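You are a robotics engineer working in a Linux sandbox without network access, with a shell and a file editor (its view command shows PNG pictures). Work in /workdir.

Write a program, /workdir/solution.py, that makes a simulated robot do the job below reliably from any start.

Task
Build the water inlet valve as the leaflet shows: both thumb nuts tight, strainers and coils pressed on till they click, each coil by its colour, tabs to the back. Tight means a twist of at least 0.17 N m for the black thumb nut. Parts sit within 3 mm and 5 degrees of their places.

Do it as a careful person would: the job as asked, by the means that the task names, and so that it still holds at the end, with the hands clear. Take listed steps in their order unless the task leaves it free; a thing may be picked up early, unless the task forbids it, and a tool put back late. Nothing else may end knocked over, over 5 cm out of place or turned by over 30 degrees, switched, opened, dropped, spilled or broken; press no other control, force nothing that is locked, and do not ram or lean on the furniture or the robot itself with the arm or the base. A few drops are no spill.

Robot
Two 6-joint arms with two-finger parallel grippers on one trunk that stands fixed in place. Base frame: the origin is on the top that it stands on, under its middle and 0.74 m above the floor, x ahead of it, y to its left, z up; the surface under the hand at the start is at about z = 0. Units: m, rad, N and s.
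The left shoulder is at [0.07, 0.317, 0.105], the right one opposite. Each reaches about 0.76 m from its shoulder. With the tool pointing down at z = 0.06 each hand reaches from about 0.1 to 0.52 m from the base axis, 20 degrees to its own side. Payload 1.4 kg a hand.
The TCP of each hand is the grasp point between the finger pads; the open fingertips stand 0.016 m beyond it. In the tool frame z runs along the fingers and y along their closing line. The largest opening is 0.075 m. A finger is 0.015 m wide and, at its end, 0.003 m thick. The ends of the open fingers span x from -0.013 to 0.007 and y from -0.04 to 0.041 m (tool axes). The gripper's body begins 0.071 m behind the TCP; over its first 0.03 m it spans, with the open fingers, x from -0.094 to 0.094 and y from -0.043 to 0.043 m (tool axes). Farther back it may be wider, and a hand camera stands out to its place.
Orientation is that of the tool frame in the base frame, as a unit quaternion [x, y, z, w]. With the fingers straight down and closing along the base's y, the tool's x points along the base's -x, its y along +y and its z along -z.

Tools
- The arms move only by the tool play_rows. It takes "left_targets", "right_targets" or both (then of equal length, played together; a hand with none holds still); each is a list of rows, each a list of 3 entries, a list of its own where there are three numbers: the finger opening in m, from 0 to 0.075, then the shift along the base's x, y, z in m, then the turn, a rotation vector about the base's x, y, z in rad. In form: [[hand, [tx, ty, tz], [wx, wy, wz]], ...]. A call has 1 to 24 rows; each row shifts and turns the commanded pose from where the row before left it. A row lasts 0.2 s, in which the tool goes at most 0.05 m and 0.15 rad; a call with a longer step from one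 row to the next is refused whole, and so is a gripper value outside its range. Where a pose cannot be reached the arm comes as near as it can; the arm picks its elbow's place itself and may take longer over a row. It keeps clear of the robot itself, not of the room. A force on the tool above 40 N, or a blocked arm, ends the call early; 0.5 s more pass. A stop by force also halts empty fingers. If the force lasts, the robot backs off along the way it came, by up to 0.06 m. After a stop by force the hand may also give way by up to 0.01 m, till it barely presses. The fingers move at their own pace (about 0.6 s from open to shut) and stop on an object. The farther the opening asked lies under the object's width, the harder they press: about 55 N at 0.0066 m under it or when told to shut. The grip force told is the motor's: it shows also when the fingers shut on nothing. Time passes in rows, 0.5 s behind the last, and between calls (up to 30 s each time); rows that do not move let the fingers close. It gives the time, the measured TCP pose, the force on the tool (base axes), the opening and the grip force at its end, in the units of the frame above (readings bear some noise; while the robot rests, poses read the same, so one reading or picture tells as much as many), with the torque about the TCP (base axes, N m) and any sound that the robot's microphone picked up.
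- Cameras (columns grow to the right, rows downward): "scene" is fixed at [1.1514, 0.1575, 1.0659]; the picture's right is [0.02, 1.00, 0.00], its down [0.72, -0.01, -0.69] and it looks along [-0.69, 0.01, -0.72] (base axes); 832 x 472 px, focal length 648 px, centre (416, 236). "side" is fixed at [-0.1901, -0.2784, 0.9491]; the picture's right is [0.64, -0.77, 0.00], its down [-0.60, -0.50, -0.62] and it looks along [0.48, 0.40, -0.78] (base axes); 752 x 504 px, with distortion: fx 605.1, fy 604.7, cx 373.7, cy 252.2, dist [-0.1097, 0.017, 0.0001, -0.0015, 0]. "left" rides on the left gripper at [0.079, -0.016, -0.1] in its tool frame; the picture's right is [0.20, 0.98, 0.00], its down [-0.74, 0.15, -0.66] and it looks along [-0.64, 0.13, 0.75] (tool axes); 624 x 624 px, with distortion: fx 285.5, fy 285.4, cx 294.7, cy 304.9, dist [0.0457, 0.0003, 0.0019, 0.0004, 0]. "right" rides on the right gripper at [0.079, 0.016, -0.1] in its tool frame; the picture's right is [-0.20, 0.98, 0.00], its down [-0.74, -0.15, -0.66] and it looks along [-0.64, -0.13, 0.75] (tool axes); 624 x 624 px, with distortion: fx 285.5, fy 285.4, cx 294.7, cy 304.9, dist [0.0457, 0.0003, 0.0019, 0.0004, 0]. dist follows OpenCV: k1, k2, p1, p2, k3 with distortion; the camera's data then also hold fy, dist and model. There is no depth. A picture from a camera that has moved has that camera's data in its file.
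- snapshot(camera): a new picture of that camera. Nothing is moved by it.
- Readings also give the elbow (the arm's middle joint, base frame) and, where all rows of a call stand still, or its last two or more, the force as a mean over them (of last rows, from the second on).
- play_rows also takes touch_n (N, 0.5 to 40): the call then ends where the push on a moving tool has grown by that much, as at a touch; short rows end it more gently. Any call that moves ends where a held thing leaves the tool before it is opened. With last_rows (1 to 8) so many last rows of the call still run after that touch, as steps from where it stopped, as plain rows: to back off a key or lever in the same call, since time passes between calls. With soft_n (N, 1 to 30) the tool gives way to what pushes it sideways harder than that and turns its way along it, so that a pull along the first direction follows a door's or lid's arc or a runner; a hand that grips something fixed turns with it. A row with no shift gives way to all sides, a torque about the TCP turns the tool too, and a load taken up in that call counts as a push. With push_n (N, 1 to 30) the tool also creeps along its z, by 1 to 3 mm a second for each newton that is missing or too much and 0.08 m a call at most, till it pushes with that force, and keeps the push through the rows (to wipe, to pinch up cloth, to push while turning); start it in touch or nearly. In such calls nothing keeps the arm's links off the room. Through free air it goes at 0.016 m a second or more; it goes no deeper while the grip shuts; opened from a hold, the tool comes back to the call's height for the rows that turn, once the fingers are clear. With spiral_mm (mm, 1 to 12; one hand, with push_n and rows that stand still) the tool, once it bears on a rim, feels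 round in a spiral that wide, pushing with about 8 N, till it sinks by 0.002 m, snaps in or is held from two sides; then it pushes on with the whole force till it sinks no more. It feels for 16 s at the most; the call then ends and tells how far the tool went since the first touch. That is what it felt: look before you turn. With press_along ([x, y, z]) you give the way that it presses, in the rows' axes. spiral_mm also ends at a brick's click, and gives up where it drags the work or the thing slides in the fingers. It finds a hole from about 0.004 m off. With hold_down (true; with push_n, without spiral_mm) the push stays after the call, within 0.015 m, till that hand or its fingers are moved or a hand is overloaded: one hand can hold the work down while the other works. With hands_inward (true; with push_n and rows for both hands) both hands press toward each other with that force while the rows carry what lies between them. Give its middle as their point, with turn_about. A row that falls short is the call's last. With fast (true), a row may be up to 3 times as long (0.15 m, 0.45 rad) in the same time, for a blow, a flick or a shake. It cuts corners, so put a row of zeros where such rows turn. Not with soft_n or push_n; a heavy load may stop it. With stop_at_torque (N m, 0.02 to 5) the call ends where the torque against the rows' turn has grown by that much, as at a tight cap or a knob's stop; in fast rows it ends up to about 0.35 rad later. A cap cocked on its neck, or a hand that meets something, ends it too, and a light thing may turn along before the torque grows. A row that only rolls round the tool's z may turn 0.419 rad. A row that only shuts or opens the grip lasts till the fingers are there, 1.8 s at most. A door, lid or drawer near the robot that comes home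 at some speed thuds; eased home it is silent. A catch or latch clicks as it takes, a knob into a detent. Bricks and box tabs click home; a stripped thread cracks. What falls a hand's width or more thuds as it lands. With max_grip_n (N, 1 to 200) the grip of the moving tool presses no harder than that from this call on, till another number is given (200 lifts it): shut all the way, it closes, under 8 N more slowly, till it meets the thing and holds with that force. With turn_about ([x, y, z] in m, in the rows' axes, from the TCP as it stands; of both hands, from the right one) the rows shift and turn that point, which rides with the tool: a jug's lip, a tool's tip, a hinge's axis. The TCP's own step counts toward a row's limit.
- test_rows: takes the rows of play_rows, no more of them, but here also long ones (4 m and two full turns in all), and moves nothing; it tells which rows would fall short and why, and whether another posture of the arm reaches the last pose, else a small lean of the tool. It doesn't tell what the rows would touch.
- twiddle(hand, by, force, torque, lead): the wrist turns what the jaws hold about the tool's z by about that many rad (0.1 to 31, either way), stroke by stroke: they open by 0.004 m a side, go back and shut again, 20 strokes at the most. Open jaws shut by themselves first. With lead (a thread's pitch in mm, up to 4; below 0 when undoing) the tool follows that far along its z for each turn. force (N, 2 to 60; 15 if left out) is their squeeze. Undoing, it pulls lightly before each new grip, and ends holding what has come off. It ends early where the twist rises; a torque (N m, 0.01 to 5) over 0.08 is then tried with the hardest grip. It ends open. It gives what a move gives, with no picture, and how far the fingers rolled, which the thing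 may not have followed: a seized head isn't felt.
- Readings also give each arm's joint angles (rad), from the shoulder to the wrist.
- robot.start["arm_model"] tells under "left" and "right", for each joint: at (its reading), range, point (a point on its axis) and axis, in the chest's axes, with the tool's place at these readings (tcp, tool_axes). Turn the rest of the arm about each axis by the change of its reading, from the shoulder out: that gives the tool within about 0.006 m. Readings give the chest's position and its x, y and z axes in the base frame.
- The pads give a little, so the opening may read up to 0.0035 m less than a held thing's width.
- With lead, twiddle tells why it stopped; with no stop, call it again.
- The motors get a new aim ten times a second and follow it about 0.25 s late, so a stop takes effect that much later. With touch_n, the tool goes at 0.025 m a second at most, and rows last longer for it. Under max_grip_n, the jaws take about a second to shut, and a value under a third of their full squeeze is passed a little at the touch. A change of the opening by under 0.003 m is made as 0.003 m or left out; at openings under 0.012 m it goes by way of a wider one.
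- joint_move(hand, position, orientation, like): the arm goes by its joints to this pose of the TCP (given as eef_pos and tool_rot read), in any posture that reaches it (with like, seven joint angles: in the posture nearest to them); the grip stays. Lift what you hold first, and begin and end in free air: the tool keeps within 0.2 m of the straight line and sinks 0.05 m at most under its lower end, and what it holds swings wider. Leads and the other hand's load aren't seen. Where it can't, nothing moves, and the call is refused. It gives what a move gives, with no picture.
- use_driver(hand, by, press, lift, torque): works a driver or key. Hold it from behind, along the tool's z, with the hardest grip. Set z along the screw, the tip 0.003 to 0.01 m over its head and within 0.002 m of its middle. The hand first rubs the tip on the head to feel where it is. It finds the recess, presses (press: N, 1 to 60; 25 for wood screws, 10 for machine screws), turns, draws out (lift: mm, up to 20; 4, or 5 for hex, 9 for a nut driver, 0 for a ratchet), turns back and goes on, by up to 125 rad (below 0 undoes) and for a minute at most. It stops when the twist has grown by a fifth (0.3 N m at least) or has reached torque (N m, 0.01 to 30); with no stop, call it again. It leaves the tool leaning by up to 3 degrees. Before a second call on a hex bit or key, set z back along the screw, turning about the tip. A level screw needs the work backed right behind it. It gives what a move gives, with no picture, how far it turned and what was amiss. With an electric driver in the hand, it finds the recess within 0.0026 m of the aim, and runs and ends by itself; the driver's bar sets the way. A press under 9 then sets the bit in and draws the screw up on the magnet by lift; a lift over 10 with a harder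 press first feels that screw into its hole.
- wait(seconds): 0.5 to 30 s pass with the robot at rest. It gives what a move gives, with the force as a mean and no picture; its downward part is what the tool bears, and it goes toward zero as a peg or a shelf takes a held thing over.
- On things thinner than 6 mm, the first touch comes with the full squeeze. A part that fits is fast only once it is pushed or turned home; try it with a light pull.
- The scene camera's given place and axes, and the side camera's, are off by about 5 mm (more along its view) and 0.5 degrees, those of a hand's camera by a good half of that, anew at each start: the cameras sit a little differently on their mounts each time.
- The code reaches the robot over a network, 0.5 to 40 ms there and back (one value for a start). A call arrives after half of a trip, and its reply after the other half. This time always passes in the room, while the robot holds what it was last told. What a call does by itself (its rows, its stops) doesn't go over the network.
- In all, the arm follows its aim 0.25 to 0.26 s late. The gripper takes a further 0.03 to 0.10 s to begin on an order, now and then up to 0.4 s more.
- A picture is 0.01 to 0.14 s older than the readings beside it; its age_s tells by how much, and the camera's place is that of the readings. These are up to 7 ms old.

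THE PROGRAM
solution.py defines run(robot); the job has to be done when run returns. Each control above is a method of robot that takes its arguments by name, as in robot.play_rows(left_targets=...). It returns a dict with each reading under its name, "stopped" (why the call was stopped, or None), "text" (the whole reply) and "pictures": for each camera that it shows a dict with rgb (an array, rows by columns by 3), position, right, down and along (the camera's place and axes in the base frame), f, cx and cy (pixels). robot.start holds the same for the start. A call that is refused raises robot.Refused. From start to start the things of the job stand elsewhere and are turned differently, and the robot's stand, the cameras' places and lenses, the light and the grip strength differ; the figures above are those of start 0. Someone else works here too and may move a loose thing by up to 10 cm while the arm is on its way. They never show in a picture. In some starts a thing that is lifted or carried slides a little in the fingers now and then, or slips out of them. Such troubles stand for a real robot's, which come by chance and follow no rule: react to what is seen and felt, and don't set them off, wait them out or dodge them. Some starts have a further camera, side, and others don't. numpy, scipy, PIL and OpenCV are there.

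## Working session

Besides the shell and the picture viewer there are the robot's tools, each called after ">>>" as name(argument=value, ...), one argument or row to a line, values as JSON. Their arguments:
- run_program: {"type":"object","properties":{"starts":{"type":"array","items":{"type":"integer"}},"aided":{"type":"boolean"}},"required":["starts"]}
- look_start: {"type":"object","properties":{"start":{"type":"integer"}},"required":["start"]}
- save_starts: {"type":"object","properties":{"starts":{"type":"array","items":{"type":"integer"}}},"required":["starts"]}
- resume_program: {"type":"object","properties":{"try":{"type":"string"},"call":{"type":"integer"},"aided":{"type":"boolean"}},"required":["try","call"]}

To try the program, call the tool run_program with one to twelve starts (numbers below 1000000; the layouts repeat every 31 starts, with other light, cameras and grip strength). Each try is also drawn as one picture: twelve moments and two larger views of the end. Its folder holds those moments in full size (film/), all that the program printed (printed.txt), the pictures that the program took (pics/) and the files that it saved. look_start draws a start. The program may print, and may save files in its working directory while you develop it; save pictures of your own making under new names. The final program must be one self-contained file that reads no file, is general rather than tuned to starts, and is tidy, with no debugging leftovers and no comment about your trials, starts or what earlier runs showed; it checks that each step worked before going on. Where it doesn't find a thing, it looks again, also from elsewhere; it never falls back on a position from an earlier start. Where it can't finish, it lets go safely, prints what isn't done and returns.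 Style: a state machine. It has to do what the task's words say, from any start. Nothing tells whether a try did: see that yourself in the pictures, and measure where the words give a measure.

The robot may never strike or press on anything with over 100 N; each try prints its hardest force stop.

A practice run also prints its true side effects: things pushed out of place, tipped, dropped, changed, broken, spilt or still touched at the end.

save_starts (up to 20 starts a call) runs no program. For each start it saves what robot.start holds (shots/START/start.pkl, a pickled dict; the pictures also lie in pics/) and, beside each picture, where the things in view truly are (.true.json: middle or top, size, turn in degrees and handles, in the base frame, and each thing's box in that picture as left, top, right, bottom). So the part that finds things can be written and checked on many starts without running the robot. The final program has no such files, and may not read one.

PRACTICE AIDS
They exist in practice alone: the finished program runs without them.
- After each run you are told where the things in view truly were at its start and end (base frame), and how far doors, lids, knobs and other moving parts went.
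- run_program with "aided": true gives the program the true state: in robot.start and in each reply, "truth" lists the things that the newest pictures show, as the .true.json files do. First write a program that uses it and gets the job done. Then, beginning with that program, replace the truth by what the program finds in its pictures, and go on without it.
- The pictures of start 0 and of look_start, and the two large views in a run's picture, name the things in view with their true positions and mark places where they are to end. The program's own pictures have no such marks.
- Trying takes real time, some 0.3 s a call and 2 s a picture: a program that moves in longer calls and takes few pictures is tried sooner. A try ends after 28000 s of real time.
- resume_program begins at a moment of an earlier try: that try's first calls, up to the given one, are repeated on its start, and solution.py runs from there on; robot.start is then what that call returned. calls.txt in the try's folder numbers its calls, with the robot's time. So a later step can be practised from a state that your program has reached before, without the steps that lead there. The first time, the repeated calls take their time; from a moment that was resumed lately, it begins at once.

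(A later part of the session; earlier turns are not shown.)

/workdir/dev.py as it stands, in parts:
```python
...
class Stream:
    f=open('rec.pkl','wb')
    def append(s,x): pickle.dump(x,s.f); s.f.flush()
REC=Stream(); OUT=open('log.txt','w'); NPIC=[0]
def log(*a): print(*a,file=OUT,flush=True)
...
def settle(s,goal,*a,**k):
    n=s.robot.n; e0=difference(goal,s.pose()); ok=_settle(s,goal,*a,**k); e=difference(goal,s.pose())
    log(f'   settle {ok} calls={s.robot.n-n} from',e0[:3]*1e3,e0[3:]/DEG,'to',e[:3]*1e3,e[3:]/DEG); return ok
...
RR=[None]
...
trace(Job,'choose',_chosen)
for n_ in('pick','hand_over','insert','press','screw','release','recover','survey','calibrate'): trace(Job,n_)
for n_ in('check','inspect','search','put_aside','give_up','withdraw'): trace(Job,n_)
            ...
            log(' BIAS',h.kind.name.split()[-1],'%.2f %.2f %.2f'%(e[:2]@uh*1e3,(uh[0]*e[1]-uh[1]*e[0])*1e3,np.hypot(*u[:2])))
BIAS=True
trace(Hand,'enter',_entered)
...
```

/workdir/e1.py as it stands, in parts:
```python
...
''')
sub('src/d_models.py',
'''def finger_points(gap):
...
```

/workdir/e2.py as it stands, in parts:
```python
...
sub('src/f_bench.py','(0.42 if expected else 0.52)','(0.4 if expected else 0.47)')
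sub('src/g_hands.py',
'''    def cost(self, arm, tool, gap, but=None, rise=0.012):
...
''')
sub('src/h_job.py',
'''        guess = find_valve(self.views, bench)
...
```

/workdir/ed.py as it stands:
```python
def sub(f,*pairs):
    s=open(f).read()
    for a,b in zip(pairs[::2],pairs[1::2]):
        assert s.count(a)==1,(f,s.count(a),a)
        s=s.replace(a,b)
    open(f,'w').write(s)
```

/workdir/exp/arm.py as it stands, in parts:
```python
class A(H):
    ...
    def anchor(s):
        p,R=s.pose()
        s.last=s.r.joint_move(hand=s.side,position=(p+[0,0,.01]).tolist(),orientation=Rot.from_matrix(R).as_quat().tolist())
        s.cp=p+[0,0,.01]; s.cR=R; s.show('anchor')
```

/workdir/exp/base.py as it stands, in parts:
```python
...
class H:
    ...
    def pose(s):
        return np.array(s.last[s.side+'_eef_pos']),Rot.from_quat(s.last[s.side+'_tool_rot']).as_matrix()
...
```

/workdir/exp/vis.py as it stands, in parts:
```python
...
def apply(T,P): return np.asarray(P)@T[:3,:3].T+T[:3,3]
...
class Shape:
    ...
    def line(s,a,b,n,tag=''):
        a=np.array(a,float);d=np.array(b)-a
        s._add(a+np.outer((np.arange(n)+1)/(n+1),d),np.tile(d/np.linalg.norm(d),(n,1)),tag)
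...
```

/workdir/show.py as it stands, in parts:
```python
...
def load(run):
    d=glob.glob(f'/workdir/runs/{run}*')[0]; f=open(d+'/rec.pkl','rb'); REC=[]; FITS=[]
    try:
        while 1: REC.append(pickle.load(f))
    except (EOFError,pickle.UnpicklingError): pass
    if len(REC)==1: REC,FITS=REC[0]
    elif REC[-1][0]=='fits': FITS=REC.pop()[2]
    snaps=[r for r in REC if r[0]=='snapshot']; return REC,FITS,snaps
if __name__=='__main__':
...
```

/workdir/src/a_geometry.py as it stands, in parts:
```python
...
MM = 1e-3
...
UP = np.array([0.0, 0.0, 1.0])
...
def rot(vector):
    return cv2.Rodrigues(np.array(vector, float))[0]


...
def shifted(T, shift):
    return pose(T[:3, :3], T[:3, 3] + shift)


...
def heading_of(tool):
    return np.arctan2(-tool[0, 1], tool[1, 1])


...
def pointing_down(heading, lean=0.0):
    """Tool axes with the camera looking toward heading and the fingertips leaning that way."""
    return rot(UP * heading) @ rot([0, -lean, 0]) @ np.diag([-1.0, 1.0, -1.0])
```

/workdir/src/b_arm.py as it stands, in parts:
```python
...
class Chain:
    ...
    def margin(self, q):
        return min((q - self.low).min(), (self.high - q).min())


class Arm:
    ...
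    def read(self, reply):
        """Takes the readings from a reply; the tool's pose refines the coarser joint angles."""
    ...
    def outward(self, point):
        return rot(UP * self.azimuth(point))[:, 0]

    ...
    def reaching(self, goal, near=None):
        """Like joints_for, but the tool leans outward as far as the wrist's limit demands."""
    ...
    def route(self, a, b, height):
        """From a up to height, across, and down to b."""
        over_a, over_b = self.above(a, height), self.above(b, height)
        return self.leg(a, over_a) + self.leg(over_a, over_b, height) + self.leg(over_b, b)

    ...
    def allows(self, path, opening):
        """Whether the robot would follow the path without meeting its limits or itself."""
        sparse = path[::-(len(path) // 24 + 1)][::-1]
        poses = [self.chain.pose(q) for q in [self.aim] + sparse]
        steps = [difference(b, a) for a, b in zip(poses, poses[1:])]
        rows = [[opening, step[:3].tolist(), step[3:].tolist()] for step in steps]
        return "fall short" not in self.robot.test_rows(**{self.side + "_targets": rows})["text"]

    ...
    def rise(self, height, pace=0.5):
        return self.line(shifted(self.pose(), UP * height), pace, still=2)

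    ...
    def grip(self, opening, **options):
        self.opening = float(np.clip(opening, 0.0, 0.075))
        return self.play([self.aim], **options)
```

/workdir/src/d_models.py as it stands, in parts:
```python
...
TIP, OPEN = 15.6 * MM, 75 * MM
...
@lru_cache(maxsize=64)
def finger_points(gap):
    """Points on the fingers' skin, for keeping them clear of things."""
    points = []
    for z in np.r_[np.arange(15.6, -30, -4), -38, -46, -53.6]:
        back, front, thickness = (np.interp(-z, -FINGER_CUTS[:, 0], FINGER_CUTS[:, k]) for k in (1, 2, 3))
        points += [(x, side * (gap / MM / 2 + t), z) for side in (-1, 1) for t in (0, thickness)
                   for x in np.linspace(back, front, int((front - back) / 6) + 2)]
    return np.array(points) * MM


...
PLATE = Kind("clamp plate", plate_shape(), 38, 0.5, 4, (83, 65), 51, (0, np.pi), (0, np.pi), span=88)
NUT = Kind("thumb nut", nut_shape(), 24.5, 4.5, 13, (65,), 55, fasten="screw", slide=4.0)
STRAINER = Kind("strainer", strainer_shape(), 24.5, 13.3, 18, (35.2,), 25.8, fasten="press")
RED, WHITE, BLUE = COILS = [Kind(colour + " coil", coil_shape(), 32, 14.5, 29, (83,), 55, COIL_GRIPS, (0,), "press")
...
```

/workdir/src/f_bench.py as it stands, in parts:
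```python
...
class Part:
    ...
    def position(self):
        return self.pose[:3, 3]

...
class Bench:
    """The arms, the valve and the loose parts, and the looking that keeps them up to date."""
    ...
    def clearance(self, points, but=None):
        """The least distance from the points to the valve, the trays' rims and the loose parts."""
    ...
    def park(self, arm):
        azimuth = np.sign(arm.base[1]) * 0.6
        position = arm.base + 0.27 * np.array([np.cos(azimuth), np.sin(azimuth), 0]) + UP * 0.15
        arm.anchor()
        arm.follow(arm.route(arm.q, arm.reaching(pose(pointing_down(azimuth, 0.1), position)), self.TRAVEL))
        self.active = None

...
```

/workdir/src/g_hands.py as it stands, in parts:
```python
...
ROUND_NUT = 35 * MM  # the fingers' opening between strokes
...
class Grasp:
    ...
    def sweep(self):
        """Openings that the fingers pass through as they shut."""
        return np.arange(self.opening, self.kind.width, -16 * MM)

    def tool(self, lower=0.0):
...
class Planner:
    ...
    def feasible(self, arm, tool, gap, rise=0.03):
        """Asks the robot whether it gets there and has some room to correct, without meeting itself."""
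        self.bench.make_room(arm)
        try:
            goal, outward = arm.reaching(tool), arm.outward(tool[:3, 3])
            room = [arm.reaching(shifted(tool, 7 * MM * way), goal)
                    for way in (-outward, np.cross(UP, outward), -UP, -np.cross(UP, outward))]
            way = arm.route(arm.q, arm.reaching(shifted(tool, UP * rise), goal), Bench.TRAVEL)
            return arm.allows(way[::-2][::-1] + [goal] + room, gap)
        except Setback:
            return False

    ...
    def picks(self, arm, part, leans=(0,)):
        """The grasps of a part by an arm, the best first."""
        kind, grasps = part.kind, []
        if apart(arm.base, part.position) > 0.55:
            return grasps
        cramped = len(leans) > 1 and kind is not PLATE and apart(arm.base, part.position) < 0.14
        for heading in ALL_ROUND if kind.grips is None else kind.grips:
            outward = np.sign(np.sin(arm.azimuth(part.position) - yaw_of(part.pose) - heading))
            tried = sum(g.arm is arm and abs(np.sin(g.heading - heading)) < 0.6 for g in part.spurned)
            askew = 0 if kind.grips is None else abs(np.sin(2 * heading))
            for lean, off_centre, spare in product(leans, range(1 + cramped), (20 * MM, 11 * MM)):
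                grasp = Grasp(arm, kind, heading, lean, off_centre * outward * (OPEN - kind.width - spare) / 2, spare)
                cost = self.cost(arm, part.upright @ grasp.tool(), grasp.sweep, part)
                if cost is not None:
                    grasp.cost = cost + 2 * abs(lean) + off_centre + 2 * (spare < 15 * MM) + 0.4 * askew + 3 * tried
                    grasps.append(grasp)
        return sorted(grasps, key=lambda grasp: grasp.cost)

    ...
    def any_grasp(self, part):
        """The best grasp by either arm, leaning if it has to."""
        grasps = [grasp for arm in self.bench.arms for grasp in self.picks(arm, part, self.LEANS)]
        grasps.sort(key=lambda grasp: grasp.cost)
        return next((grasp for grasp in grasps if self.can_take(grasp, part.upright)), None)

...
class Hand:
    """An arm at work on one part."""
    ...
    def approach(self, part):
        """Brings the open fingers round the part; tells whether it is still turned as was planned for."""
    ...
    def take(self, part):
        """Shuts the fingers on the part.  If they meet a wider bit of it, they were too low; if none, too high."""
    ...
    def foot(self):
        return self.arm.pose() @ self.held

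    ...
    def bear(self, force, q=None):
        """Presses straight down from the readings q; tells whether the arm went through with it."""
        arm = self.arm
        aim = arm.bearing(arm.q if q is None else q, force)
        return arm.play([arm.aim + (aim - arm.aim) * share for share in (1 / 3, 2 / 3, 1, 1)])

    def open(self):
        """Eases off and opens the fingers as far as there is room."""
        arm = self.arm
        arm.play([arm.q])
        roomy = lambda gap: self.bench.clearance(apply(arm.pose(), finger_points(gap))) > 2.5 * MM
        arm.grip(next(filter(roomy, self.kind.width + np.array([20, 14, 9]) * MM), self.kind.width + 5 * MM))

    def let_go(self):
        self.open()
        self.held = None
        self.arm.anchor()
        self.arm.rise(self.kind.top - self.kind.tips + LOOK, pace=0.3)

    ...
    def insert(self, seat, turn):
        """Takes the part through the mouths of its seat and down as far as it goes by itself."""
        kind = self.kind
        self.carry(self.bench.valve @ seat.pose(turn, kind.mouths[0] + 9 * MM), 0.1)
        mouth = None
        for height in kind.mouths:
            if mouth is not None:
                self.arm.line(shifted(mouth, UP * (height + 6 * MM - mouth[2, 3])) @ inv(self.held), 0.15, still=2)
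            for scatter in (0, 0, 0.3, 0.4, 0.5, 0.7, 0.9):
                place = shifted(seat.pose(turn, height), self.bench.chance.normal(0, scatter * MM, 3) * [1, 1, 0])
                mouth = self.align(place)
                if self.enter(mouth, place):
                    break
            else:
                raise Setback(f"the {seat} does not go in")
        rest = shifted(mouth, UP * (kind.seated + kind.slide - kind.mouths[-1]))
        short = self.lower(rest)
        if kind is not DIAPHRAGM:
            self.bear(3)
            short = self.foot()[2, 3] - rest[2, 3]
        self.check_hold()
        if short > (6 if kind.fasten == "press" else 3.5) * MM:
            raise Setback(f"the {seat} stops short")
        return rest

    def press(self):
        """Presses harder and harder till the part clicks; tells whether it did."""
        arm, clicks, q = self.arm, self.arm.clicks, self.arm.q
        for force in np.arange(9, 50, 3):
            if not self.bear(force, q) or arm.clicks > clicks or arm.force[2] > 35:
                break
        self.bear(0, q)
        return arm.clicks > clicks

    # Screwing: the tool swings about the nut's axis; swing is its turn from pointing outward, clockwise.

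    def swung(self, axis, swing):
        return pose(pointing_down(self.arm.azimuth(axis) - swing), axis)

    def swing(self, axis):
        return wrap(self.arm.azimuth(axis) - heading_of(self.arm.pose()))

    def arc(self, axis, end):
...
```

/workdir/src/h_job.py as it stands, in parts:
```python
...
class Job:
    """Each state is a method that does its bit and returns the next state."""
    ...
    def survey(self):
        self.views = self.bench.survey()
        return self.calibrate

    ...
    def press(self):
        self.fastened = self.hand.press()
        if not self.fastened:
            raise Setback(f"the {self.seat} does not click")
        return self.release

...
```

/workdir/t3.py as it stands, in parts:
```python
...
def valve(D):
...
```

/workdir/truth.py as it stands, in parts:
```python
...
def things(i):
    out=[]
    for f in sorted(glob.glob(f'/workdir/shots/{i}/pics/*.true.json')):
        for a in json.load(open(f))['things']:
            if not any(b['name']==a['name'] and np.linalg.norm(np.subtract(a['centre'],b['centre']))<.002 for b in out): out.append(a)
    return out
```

View /workdir/v/s.png

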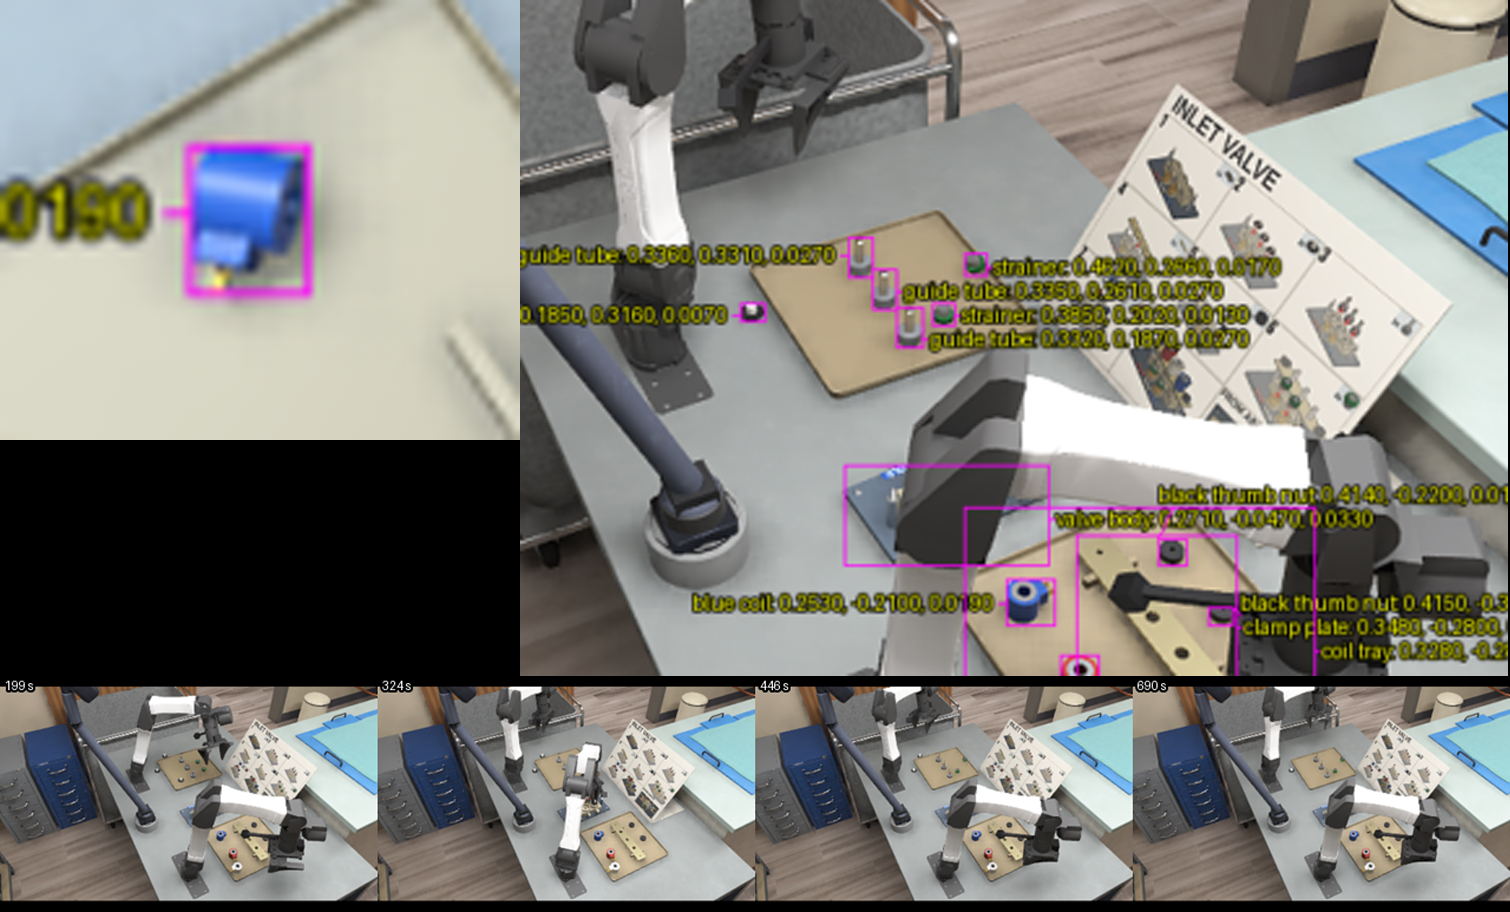

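```bash
cd /workdir; cat > e4.py <<'EOF'
from ed import sub
sub('src/d_models.py',
'''def finger_points(gap):
    """Points on the fingers' skin, for keeping them clear of things."""
    points = []
''','''def hand_points(gap):
    """Points on the fingers' skin and just ahead of the gripper's body, for keeping them clear of things."""
    points = list(product(np.linspace(-98, 98, 18), np.linspace(-47, 47, 9), [-66]))
''','24.5, 13.3, 18','24.5, 11.3, 18')
s=open('src/g_hands.py').read().replace('finger_points','hand_points'); open('src/g_hands.py','w').write(s)
sub('src/g_hands.py',
'''        return np.arange(self.opening, self.kind.width, -16 * MM)
''','''        return np.arange(self.opening, 0 if self.aside else self.kind.width, -12 * MM)
''',
'''        room = self.bench.clearance(apply(tool, np.vstack([hand_points(gap) for gap in gaps])), but)
        if room < 1.0 * MM:
            return None
        return 0.15 * abs(q[5]) + 3 * max(0.0, 0.25 - arm.chain.margin(q)) + max(0.0, 9 - room / MM) / 4
''','''        points = apply(tool, np.vstack([hand_points(gap) for gap in gaps]))
        room = self.bench.clearance(points, but)
        if room < 1.0 * MM:
            return None
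        toward_leaflet = max(0.0, (points @ [1, 0, -0.4]).max() - 0.42)
        return (0.15 * abs(q[5]) + 3 * max(0.0, 0.25 - arm.chain.margin(q)) + max(0.0, 9 - room / MM) / 4
                + 10 * toward_leaflet)
''',
'''            room = [arm.reaching(shifted(tool, 7 * MM * way), goal)
                    for way in (-outward, np.cross(UP, outward), -UP, -np.cross(UP, outward))]
            way = arm.route(arm.q, arm.reaching(shifted(tool, UP * rise), goal), Bench.TRAVEL)
            return arm.allows(way[::-2][::-1] + [goal] + room, gap)
''','''            asides = [np.cross(UP, outward), -UP, -np.cross(UP, outward)] + [UP * k - outward for k in (0, 4, 8, 12)]
            room = [arm.reaching(shifted(tool, 7 * MM * aside), goal) for aside in asides]
            way = arm.route(arm.q, arm.reaching(shifted(tool, UP * rise), goal), Bench.TRAVEL)
            return arm.allows(way[::-(len(way) // 16 + 1)][::-1] + [goal] + room, gap)
''',
'2 * abs(lean) + off_centre + 2 *','2 * abs(lean) + 3 * off_centre + 2 *',
'''        return self.bench.clearance(apply(self.swung(axis, swing), hand_points(ROUND_NUT))) > 4.5 * MM
''','''        points = apply(self.swung(axis, swing), hand_points(ROUND_NUT))
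        return self.bench.clearance(points[points[:, 2] > NUT.mouths[0]]) > 4.5 * MM
''',
'''    # Screwing: the tool''','''    def get_on_top(self, rest):
        """Lets the part go where it rests and sets the fingertips on its rim."""
        arm = self.arm
        on_top = pose(pointing_down(heading_of(arm.pose())), rest[:3, 3] + UP * (self.kind.top + TIP))
        self.open()
        arm.anchor()
        arm.line(shifted(on_top, UP * 9 * MM), pace=0.3)
        arm.settle(shifted(on_top, UP * 7 * MM), 1.0 * MM, 1.5 * MM)
        arm.grip(self.kind.width - 8 * MM)
        arm.line(shifted(on_top, -UP * MM), pace=0.15)

    # Screwing: the tool''')
sub('src/h_job.py',
'''        self.fastened = self.hand.press()
        if not self.fastened:
''','''        """A coil is pressed on as it is held; round a strainer, the fingertips would bear on the port."""
        self.fastened = self.seat.kind in COILS and self.hand.press()
        return self.release if self.fastened else self.press_on_top

    def press_on_top(self):
        self.hand.get_on_top(self.rest)
        self.fastened = self.hand.press()
        if not self.fastened:
''')
sub('src/g_hands.py',
'''        arm, clicks, q = self.arm, self.arm.clicks, self.arm.q
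        for force in np.arange(9, 50, 3):
            if not self.bear(force, q) or arm.clicks > clicks or arm.force[2] > 35:
                break
        self.bear(0, q)
        return arm.clicks > clicks
''','''        arm, q = self.arm, self.arm.q
        for force in np.arange(6, 50, 3):
            if not self.bear(force, q) or arm.clicks or arm.force[2] > 35:
                break
        self.bear(0, q)
        return arm.clicks > 0
''',
'''        mouth = None
        for height in kind.mouths:''','''        mouth, self.arm.clicks = None, 0
        for height in kind.mouths:''')
sub('dev.py',
'''    f=open('rec.pkl','wb')
    def append(s,x): pickle.dump(x,s.f); s.f.flush()
''','''    f=open('rec00.pkl','wb'); k=0
    def append(s,x):
        if s.f.tell()>30e6: s.k+=1; s.f=open(f'rec{s.k:02d}.pkl','wb')
        pickle.dump(x,s.f); s.f.flush()
''',"'press','screw'","'press','press_on_top','screw'","BIAS=True","BIAS=False")
sub('show.py',
'''f=open(d+'/rec.pkl','rb'); REC=[]; FITS=[]
    try:
        while 1: REC.append(pickle.load(f))
    except (EOFError,pickle.UnpicklingError): pass
''','''REC=[]; FITS=[]
    for name in sorted(glob.glob(d+'/rec*.pkl')):
      f=open(name,'rb')
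      try:
        while 1: REC.append(pickle.load(f))
      except (EOFError,pickle.UnpicklingError): pass
''')
EOF
python e4.py
cat > x6.py <<'EOF'
def save_views(name,views,b):
    pickle.dump([dict(fn='find_parts',pic=0,done=[s.done for s in b.seats],valve=b.valve,trays=b.trays,arms=[{k:v for k,v in a.__dict__.items() if k not in('robot','chain')} for a in b.arms],builder=b.builder.side,views=[dict(v.info,camera=v.camera,tool=v.tool,hidden=cv2.imencode('.png',v.hidden)[1]) for v in views])],open(name+'.pkl','wb'))
_pic=Bench.picture; LAST=[None]; _app=Stream.append
def _append(s,x): LAST[0]=x; _app(s,x)
Stream.append=_append
def picture(b,arm):
    v=_pic(b,arm); v.info=dict(pic=NPIC[0],raw=LAST[0][2]['pictures'][arm.side],gap=arm.gap,truth=RR[0].truth,side=arm.side); return v
Bench.picture=picture
def experiment(R):
    j=Job(R); s=j.wake
    while s not in (j.choose,j.search): s=s()
    b=j.bench; save_views('before',j.views,b); rng=np.random.default_rng(int(abs(b.valve[0,3])*1e6))
    j.seat=b.seats[9]; s=j.choose
    for k in range(14):
        try: s=s()
        except Setback: s=j.recover
        if s==j.tick_off: break
    log('STRAINER',s.__name__)
    for part in sorted(b.parts,key=lambda p:(p.position[1]>b.valve[1,3],-p.kind.top)):
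        if part.kind is PLATE: continue
        g=j.planner.any_grasp(part)
        if g is None: continue
        h=Hand(b,g); a=h.arm
        try:
            h.approach(part); h.take(part); b.parts.remove(part); a.rise(.025)
            lean=rng.choice([0,0,.5]); T=shifted(a.pose(),UP*rng.uniform(.03,.075))
            if lean: T[:3,:3]=rot(np.cross(a.outward(T[:3,3]),UP)*lean)@T[:3,:3]; T[2,3]+=.02
            a.line(T); a.grip(OPEN); log('DROPPED',part.kind.name,part.position*1e3,'lean',lean,'z',h.foot()[2,3])
        except Setback as e: log('SKIP',e); h.let_go()
    log('DROPS DONE call',R.n)
    save_views('after',b.survey(),b)
    b.park(b.active); R.snapshot(camera='scene')
    for t in R.truth: log('END',t['name'],t['centre'],t['tilt'],t['foot_top_z'])
EOF
./mk.sh x6.py
```

```text
(no output)
```

>>> run_program(
  starts=[14,18,20,21,27,50],
  aided=true,
)

```text
start 14: the program ran to its end; ended at 657 s after 432 calls; force stops 0; side effects: none; picture: runs/025_start14/film.png
truly, at the start (base frame, m): valve body middle [0.304, 0.185, 0.033], turned 29.0 degrees; diaphragm middle [0.13, 0.475, 0.007], turned 50.0 degrees; guide tube middle [0.326, 0.53, 0.027], turned -90.0 degrees; diaphragm middle [0.173, 0.415, 0.007], turned 167.0 degrees; guide tube middle [0.326, 0.46, 0.027], turned -90.0 degrees; diaphragm middle [0.256, 0.39, 0.011], turned -90.0 degrees; guide tube middle [0.326, 0.39, 0.027], turned -90.0 degrees; clamp plate middle [0.354, -0.1, 0.018], turned -90.0 degrees; black thumb nut middle [0.421, -0.04, 0.011], turned -90.0 degrees; strainer middle [0.396, 0.475, 0.013], turned -90.0 degrees; black thumb nut middle [0.421, -0.12, 0.011], turned -90.0 degrees; strainer middle [0.396, 0.405, 0.013],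 turned -90.0 degrees; red coil middle [0.262, -0.109, 0.019], turned -94.0 degrees; white coil middle [0.264, -0.19, 0.019], turned 97.0 degrees; blue coil middle [0.26, -0.028, 0.019], turned -90.0 degrees; coil tray middle [0.334, -0.1, 0.008], turned -90.0 degrees
truly, at the end (base frame, m): valve body middle [0.304, 0.185, 0.033], turned 29.0 degrees; diaphragm middle [0.135, 0.493, 0.007], turned 21.0 degrees; guide tube middle [0.381, 0.562, 0.016], turned -155.0 degrees; diaphragm middle [0.184, 0.53, 0.009], turned -26.0 degrees; guide tube middle [0.326, 0.46, 0.027], turned -90.0 degrees; diaphragm middle [0.255, 0.391, 0.011], turned -90.0 degrees; guide tube middle [0.325, 0.389, 0.027], turned -90.0 degrees; clamp plate middle [0.354, -0.1, 0.018], turned -90.0 degrees; black thumb nut middle [0.437, -0.031, 0.011], turned -94.0 degrees; strainer middle [0.395, 0.474, 0.013], turned -90.0 degrees; black thumb nut middle [0.416, -0.122, 0.011], turned -90.0 degrees; strainer middle [0.298, 0.149, 0.034], turned 135.0 degrees; red coil middle [0.278, -0.094, 0.019], turned -89.0 degrees; white coil middle [0.284, -0.185, 0.019], turned 82.0 degrees; blue coil middle [0.258, -0.029, 0.019], turned -90.0 degrees; seal tray middle [0.334, 0.46, 0.007], turned -90.0 degrees

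start 18: the program ran to its end; ended at 663 s after 438 calls; force stops 0; side effects: none; picture: runs/025_start18/film.png
truly, at the start (base frame, m): valve body middle [0.339, 0.195, 0.033], turned -32.0 degrees; diaphragm middle [0.07, 0.529, 0.007], turned -36.0 degrees; guide tube middle [0.326, 0.53, 0.027], turned -90.0 degrees; diaphragm middle [0.239, 0.555, 0.011], turned -70.0 degrees; guide tube middle [0.326, 0.46, 0.027], turned -90.0 degrees; diaphragm middle [0.256, 0.39, 0.011], turned -90.0 degrees; guide tube middle [0.326, 0.39, 0.027], turned -90.0 degrees; clamp plate middle [0.354, -0.1, 0.018], turned -90.0 degrees; black thumb nut middle [0.421, -0.04, 0.011], turned -90.0 degrees; strainer middle [0.396, 0.475, 0.013], turned -90.0 degrees; black thumb nut middle [0.421, -0.12, 0.011], turned -90.0 degrees; strainer middle [0.396, 0.405, 0.013], turned -90.0 degrees; red coil middle [0.225, -0.122, 0.019], turned 75.0 degrees; white coil middle [0.233, -0.203, 0.019], turned 158.0 degrees; blue coil middle [0.26, -0.028, 0.019], turned -90.0 degrees; seal tray middle [0.334, 0.46, 0.007], turned -90.0 degrees
truly, at the end (base frame, m): valve body middle [0.339, 0.195, 0.033], turned -32.0 degrees; diaphragm middle [0.069, 0.562, 0.007], turned -37.0 degrees; guide tube middle [0.325, 0.529, 0.027], turned -90.0 degrees; diaphragm middle [0.241, 0.555, 0.011], turned -71.0 degrees; guide tube middle [0.398, 0.525, 0.016], turned 72.0 degrees; diaphragm middle [0.285, 0.403, 0.011], turned -101.0 degrees; guide tube middle [0.379, 0.375, 0.027], turned -89.0 degrees; clamp plate middle [0.354, -0.1, 0.018], turned -90.0 degrees; black thumb nut middle [0.421, -0.04, 0.011], turned -90.0 degrees; strainer middle [0.389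, 0.466, 0.015], turned -76.0 degrees; black thumb nut middle [0.43, -0.116, 0.011], turned -91.0 degrees; strainer middle [0.304, 0.182, 0.034], turned -120.0 degrees; red coil middle [0.245, -0.135, 0.019], turned 99.0 degrees; white coil middle [0.235, -0.202, 0.019], turned 157.0 degrees; blue coil middle [0.26, -0.028, 0.019], turned -90.0 degrees; seal tray middle [0.334, 0.46, 0.007], turned -90.0 degrees

start 20: the program ran to its end; ended at 626 s after 417 calls; force stops 0; side effects: none; picture: runs/025_start20/film.png
truly, at the start (base frame, m): valve body middle [0.336, 0.192, 0.033], turned -39.0 degrees; diaphragm middle [0.071, 0.491, 0.007], turned 72.0 degrees; guide tube middle [0.326, 0.53, 0.027], turned -90.0 degrees; diaphragm middle [0.149, 0.454, 0.007], turned -28.0 degrees; guide tube middle [0.326, 0.46, 0.027], turned -90.0 degrees; diaphragm middle [0.256, 0.39, 0.011], turned -90.0 degrees; guide tube middle [0.326, 0.39, 0.027], turned -90.0 degrees; clamp plate middle [0.351, -0.094, 0.018], turned -89.0 degrees; black thumb nut middle [0.417, -0.033, 0.011], turned -89.0 degrees; strainer middle [0.396, 0.475, 0.013], turned -90.0 degrees; black thumb nut middle [0.418, -0.113, 0.011], turned -89.0 degrees; strainer middle [0.396, 0.405, 0.013], turned -90.0 degrees; red coil middle [0.264, -0.082, 0.019], turned -117.0 degrees; white coil middle [0.258, -0.167, 0.019], turned -89.0 degrees; blue coil middle [0.256, -0.023, 0.019], turned -89.0 degrees; seal tray middle [0.334, 0.46, 0.007], turned -90.0 degrees
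truly, at the end (base frame, m): valve body middle [0.336, 0.192, 0.033], turned -39.0 degrees; diaphragm middle [0.067, 0.487, 0.007], turned 73.0 degrees; guide tube middle [0.361, 0.569, 0.027], turned -90.0 degrees; diaphragm middle [0.15, 0.454, 0.007], turned -28.0 degrees; guide tube middle [0.325, 0.46, 0.027], turned -90.0 degrees; diaphragm middle [0.254, 0.39, 0.011], turned -90.0 degrees; guide tube middle [0.324, 0.39, 0.027], turned -90.0 degrees; clamp plate middle [0.351, -0.094, 0.018], turned -89.0 degrees; black thumb nut middle [0.422, -0.002, 0.011], turned -88.0 degrees; strainer middle [0.355, 0.455, 0.013], turned -35.0 degrees; black thumb nut middle [0.418, -0.113, 0.011], turned -89.0 degrees; strainer middle [0.3, 0.184, 0.034], turned -114.0 degrees; red coil middle [0.267, -0.085, 0.019], turned -117.0 degrees; white coil middle [0.272, -0.152, 0.019], turned -97.0 degrees; blue coil middle [0.252, -0.029, 0.019], turned -90.0 degrees; seal tray middle [0.334, 0.46, 0.007], turned -90.0 degrees

start 21: the program ran to its end; ended at 650 s after 428 calls; force stops 0; side effects: none; picture: runs/025_start21/film.png
truly, at the start (base frame, m): valve body middle [0.3, 0.211, 0.033], turned 3.0 degrees; diaphragm middle [0.111, 0.463, 0.007], turned -74.0 degrees; guide tube middle [0.326, 0.53, 0.027], turned -90.0 degrees; diaphragm middle [0.256, 0.46, 0.011], turned -90.0 degrees; guide tube middle [0.326, 0.46, 0.027], turned -90.0 degrees; diaphragm middle [0.256, 0.39, 0.011], turned -90.0 degrees; guide tube middle [0.326, 0.39, 0.027], turned -90.0 degrees; clamp plate middle [0.354, -0.1, 0.018], turned -90.0 degrees; black thumb nut middle [0.421, -0.04, 0.011], turned -90.0 degrees; strainer middle [0.396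, 0.475, 0.013], turned -90.0 degrees; black thumb nut middle [0.421, -0.12, 0.011], turned -90.0 degrees; strainer middle [0.396, 0.405, 0.013], turned -90.0 degrees; red coil middle [0.239, -0.093, 0.019], turned -24.0 degrees; white coil middle [0.26, -0.172, 0.019], turned -90.0 degrees; blue coil middle [0.26, -0.028, 0.019], turned -90.0 degrees; coil tray middle [0.334, -0.1, 0.008], turned -90.0 degrees
truly, at the end (base frame, m): valve body middle [0.3, 0.211, 0.033], turned 3.0 degrees; diaphragm middle [0.112, 0.465, 0.007], turned -73.0 degrees; guide tube middle [0.327, 0.532, 0.027], turned -90.0 degrees; diaphragm middle [0.271, 0.481, 0.011], turned -95.0 degrees; guide tube middle [0.324, 0.458, 0.027], turned -90.0 degrees; diaphragm middle [0.277, 0.406, 0.011], turned -91.0 degrees; guide tube middle [0.324, 0.39, 0.027], turned -90.0 degrees; clamp plate middle [0.354, -0.1, 0.018], turned -90.0 degrees; black thumb nut middle [0.437, -0.033, 0.011], turned -86.0 degrees; strainer middle [0.394, 0.474, 0.013], turned -90.0 degrees; black thumb nut middle [0.417, -0.123, 0.011], turned -90.0 degrees; strainer middle [0.278, 0.181, 0.034], turned 96.0 degrees; red coil middle [0.237, -0.096, 0.019], turned -29.0 degrees; white coil middle [0.29, -0.124, 0.019], turned -6.0 degrees; blue coil middle [0.302, -0.083, 0.019], turned -92.0 degrees; seal tray middle [0.334, 0.46, 0.007], turned -90.0 degrees

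start 27: the program ran to its end; ended at 697 s after 454 calls; force stops 0; side effects: none; picture: runs/025_start27/film.png
truly, at the start (base frame, m): valve body middle [0.29, -0.14, 0.033], turned -152.0 degrees; diaphragm middle [0.241, 0.324, 0.007], turned 21.0 degrees; guide tube middle [0.264, 0.152, 0.027], turned 0.0 degrees; diaphragm middle [0.185, 0.153, 0.007], turned -131.0 degrees; guide tube middle [0.334, 0.152, 0.027], turned 0.0 degrees; diaphragm middle [0.404, 0.082, 0.011], turned 0.0 degrees; guide tube middle [0.404, 0.152, 0.027], turned 0.0 degrees; clamp plate middle [0.354, -0.4, 0.018], turned -90.0 degrees; black thumb nut middle [0.421, -0.34, 0.011], turned -90.0 degrees; strainer middle [0.319, 0.222, 0.013], turned 0.0 degrees; black thumb nut middle [0.421, -0.42, 0.011], turned -90.0 degrees; strainer middle [0.389, 0.222, 0.013], turned 0.0 degrees; red coil middle [0.222, -0.384, 0.019], turned 9.0 degrees; white coil middle [0.274, -0.484, 0.019], turned -34.0 degrees; blue coil middle [0.26, -0.328, 0.019], turned -90.0 degrees; coil tray middle [0.334, -0.4, 0.008], turned -90.0 degrees
truly, at the end (base frame, m): valve body middle [0.29, -0.14, 0.033], turned -152.0 degrees; guide tube middle [0.261, 0.155, 0.027], turned 0.0 degrees; diaphragm middle [0.225, 0.156, 0.011], turned -66.0 degrees; guide tube middle [0.36, 0.137, 0.027], turned 0.0 degrees; diaphragm middle [0.419, 0.065, 0.011], turned -11.0 degrees; guide tube middle [0.431, 0.097, 0.027], turned -6.0 degrees; clamp plate middle [0.354, -0.4, 0.018], turned -90.0 degrees; black thumb nut middle [0.421, -0.34, 0.011], turned -90.0 degrees; strainer middle [0.297, -0.103, 0.034], turned -17.0 degrees; black thumb nut middle [0.433, -0.423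, 0.011], turned -91.0 degrees; strainer middle [0.385, 0.223, 0.015], turned 13.0 degrees; red coil middle [0.245, -0.4, 0.019], turned -6.0 degrees; white coil middle [0.272, -0.487, 0.019], turned -35.0 degrees; blue coil middle [0.298, -0.361, 0.019], turned -96.0 degrees; coil tray middle [0.334, -0.4, 0.008], turned -90.0 degrees; seal tray middle [0.334, 0.16, 0.007], turned 0.0 degrees

start 50: the program ran to its end; ended at 700 s after 480 calls; force stops 0; side effects: none; picture: runs/025_start50/film.png
truly, at the start (base frame, m): valve body middle [0.271, -0.047, 0.033], turned -178.0 degrees; diaphragm middle [0.177, 0.315, 0.007], turned 85.0 degrees; guide tube middle [0.326, 0.33, 0.027], turned -90.0 degrees; diaphragm middle [0.262, 0.414, 0.007], turned 104.0 degrees; guide tube middle [0.326, 0.26, 0.027], turned -90.0 degrees; diaphragm middle [0.256, 0.19, 0.011], turned -90.0 degrees; guide tube middle [0.326, 0.19, 0.027], turned -90.0 degrees; clamp plate middle [0.348, -0.28, 0.018], turned -89.0 degrees; black thumb nut middle [0.414, -0.22, 0.011], turned -89.0 degrees; strainer middle [0.396, 0.275, 0.013], turned -90.0 degrees; black thumb nut middle [0.415, -0.3, 0.011], turned -89.0 degrees; strainer middle [0.396, 0.205, 0.013], turned -90.0 degrees; red coil middle [0.248, -0.311, 0.019], turned 167.0 degrees; white coil middle [0.225, -0.369, 0.019], turned 80.0 degrees; blue coil middle [0.253, -0.21, 0.019], turned -89.0 degrees; seal tray middle [0.334, 0.26, 0.007], turned -90.0 degrees
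truly, at the end (base frame, m): valve body middle [0.271, -0.047, 0.033], turned -178.0 degrees; diaphragm middle [0.177, 0.315, 0.007], turned 85.0 degrees; guide tube middle [0.417, 0.344, 0.016], turned -80.0 degrees; diaphragm middle [0.261, 0.414, 0.007], turned 104.0 degrees; guide tube middle [0.322, 0.261, 0.027], turned -90.0 degrees; diaphragm middle [0.254, 0.191, 0.011], turned -90.0 degrees; guide tube middle [0.41, 0.155, 0.016], turned -118.0 degrees; clamp plate middle [0.348, -0.28, 0.018], turned -89.0 degrees; black thumb nut middle [0.426, -0.217, 0.011], turned -97.0 degrees; strainer middle [0.275, 0.314, 0.013], turned -126.0 degrees; black thumb nut middle [0.425, -0.298, 0.011], turned -93.0 degrees; strainer middle [0.293, -0.017, 0.034], turned -57.0 degrees; red coil middle [0.244, -0.312, 0.019], turned 168.0 degrees; white coil middle [0.249, -0.374, 0.019], turned 99.0 degrees; blue coil middle [0.25, -0.211, 0.019], turned -89.0 degrees; coil tray middle [0.328, -0.281, 0.008], turned -89.0 degrees
```

```bash
cd /workdir; for d in runs/025*; do echo "## $d"; grep -E "SETBACK|SKIP|STRAINER|DROPS|SLID|stopped" $d/log.txt | cut -c1-140; grep -B3 -A1 "heard: snap" $d/log.txt | cut -c1-70 | tr '\n' '|'; echo; grep END $d/log.txt | grep -v "\] 0 \["; done; ls -la runs/025_start50
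```

```text
## runs/025_start14
STRAINER tick_off
DROPS DONE call 348
 BEAR 6 True z 33.0 F [ 1.3 -1.   9.9]| BEAR 9 True z 32.6 F [ 1.3  0.1 10.5]| BEAR 12 True z 32.3 F [ 1.3 -0.5 13.8]|   [165 t=275.8] play_rows {} None ['heard: snap']| BEAR 15 True z 31.1 F [-0.6  0.  17. ]|
END guide tube [0.381, 0.562, 0.016] 106 [-0.009, 0.041]
END diaphragm [0.184, 0.53, 0.009] 134 [-0.011, 0.028]
## runs/025_start18
STRAINER tick_off
SKIP the guide tube is no longer where it was
DROPS DONE call 341
 BEAR 6 True z 33.7 F [ 1.4  0.3 10.2]| BEAR 9 True z 33.5 F [ 0.8  0.6 10.8]| BEAR 12 True z 33.0 F [ 0.6 -0.4 13.7]|   [180 t=286.4] play_rows {} None ['heard: snap']| BEAR 15 True z 32.0 F [ 1.7 -0.9 16.9]|
END guide tube [0.398, 0.525, 0.016] 106 [-0.01, 0.041]
END strainer [0.389, 0.466, 0.015] 62 [-0.004, 0.034]
## runs/025_start20
STRAINER tick_off
SKIP the thumb nut is no longer where it was
DROPS DONE call 331
 BEAR 9 True z 32.4 F [ 0.5  1.2 11.8]| BEAR 12 True z 31.7 F [ 0.  -0.2 12.8]| BEAR 15 True z 31.2 F [-1.2  0.1 16.2]|   [176 t=281.4] play_rows {} None ['heard: snap']| BEAR 18 True z 30.3 F [-0.5  0.6 17.6]|
END strainer [0.355, 0.455, 0.013] 180 [0.004, 0.022]
## runs/025_start21
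STRAINER tick_off
SKIP the blue coil is no longer where it was
DROPS DONE call 336
   settle True calls=0 from [ 0.24 -0.36 -0.91] [-0.26 -0.25  0.  ] to| BEAR 6 True z 34.4 F [0.3 0.1 8.8]| BEAR 9 True z 34.0 F [ 0.6  0.6 12.2]|   [167 t=273.9] play_rows {} None ['heard: snap']| BEAR 12 True z 32.9 F [-0.3  0.1 14. ]|
END white coil [0.29, -0.124, 0.019] 90 [-0.003, 0.04]
## runs/025_start27
STRAINER tick_off
SKIP the blue coil is no longer where it was
   [242 t=378.6] play_rows {} stopped in row 7 (right hand): the held thing left the tool; the commanded pose is now the measured one ['stop
DROPS DONE call 365
 BEAR 6 True z 32.0 F [-0.2  1.1  8.3]| BEAR 9 True z 31.4 F [-1.3 -0.9 11. ]| BEAR 12 True z 30.8 F [-1.2 -0.3 12.1]|   [203 t=323.5] play_rows {} None ['heard: snap']| BEAR 15 True z 29.9 F [-0.2  0.3 15.6]|
END strainer [0.385, 0.223, 0.015] 62 [-0.003, 0.033]
## runs/025_start50
STRAINER tick_off
DROPS DONE call 383
   settle True calls=2 from [0.11 1.17 3.34] [ 0.6  -0.33 -0.  ] to [ | BEAR 6 True z 32.9 F [-0.4  0.9  7.1]| BEAR 9 True z 32.2 F [ 2.6  3.7 12.7]|   [211 t=329.5] play_rows {} None ['heard: snap']| BEAR 12 True z 31.2 F [ 1.   0.5 14.3]|
END guide tube [0.417, 0.344, 0.016] 106 [-0.006, 0.037]
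END guide tube [0.41, 0.155, 0.016] 106 [-0.009, 0.04]
END strainer [0.275, 0.314, 0.013] 180 [0.004, 0.022]
total 74304
drwxr-xr-x  4 agent agent     4096 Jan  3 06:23 .
drwxr-xr-x 69 agent agent     4096 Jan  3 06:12 ..
-rw-r--r--  1 agent agent 11240870 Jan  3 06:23 after.pkl
-rw-r--r--  1 agent agent 11187707 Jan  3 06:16 before.pkl
-rw-r--r--  1 agent agent    10351 Jan  1  1970 calls.txt
drwxr-xr-x  2 agent agent     4096 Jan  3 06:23 film
-rw-r--r--  1 agent agent  1598066 Jan  1  1970 film.png
-rw-r--r--  1 agent agent    13005 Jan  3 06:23 log.txt
drwxr-xr-x  2 agent agent    12288 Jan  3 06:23 pics
-rw-r--r--  1 agent agent        0 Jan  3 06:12 printed.txt
-rw-r--r--  1 agent agent 30153856 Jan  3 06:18 rec00.pkl
-rw-r--r--  1 agent agent 21737268 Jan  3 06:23 rec01.pkl
-rw-r--r--  1 agent agent   106049 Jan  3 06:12 solution.py
```

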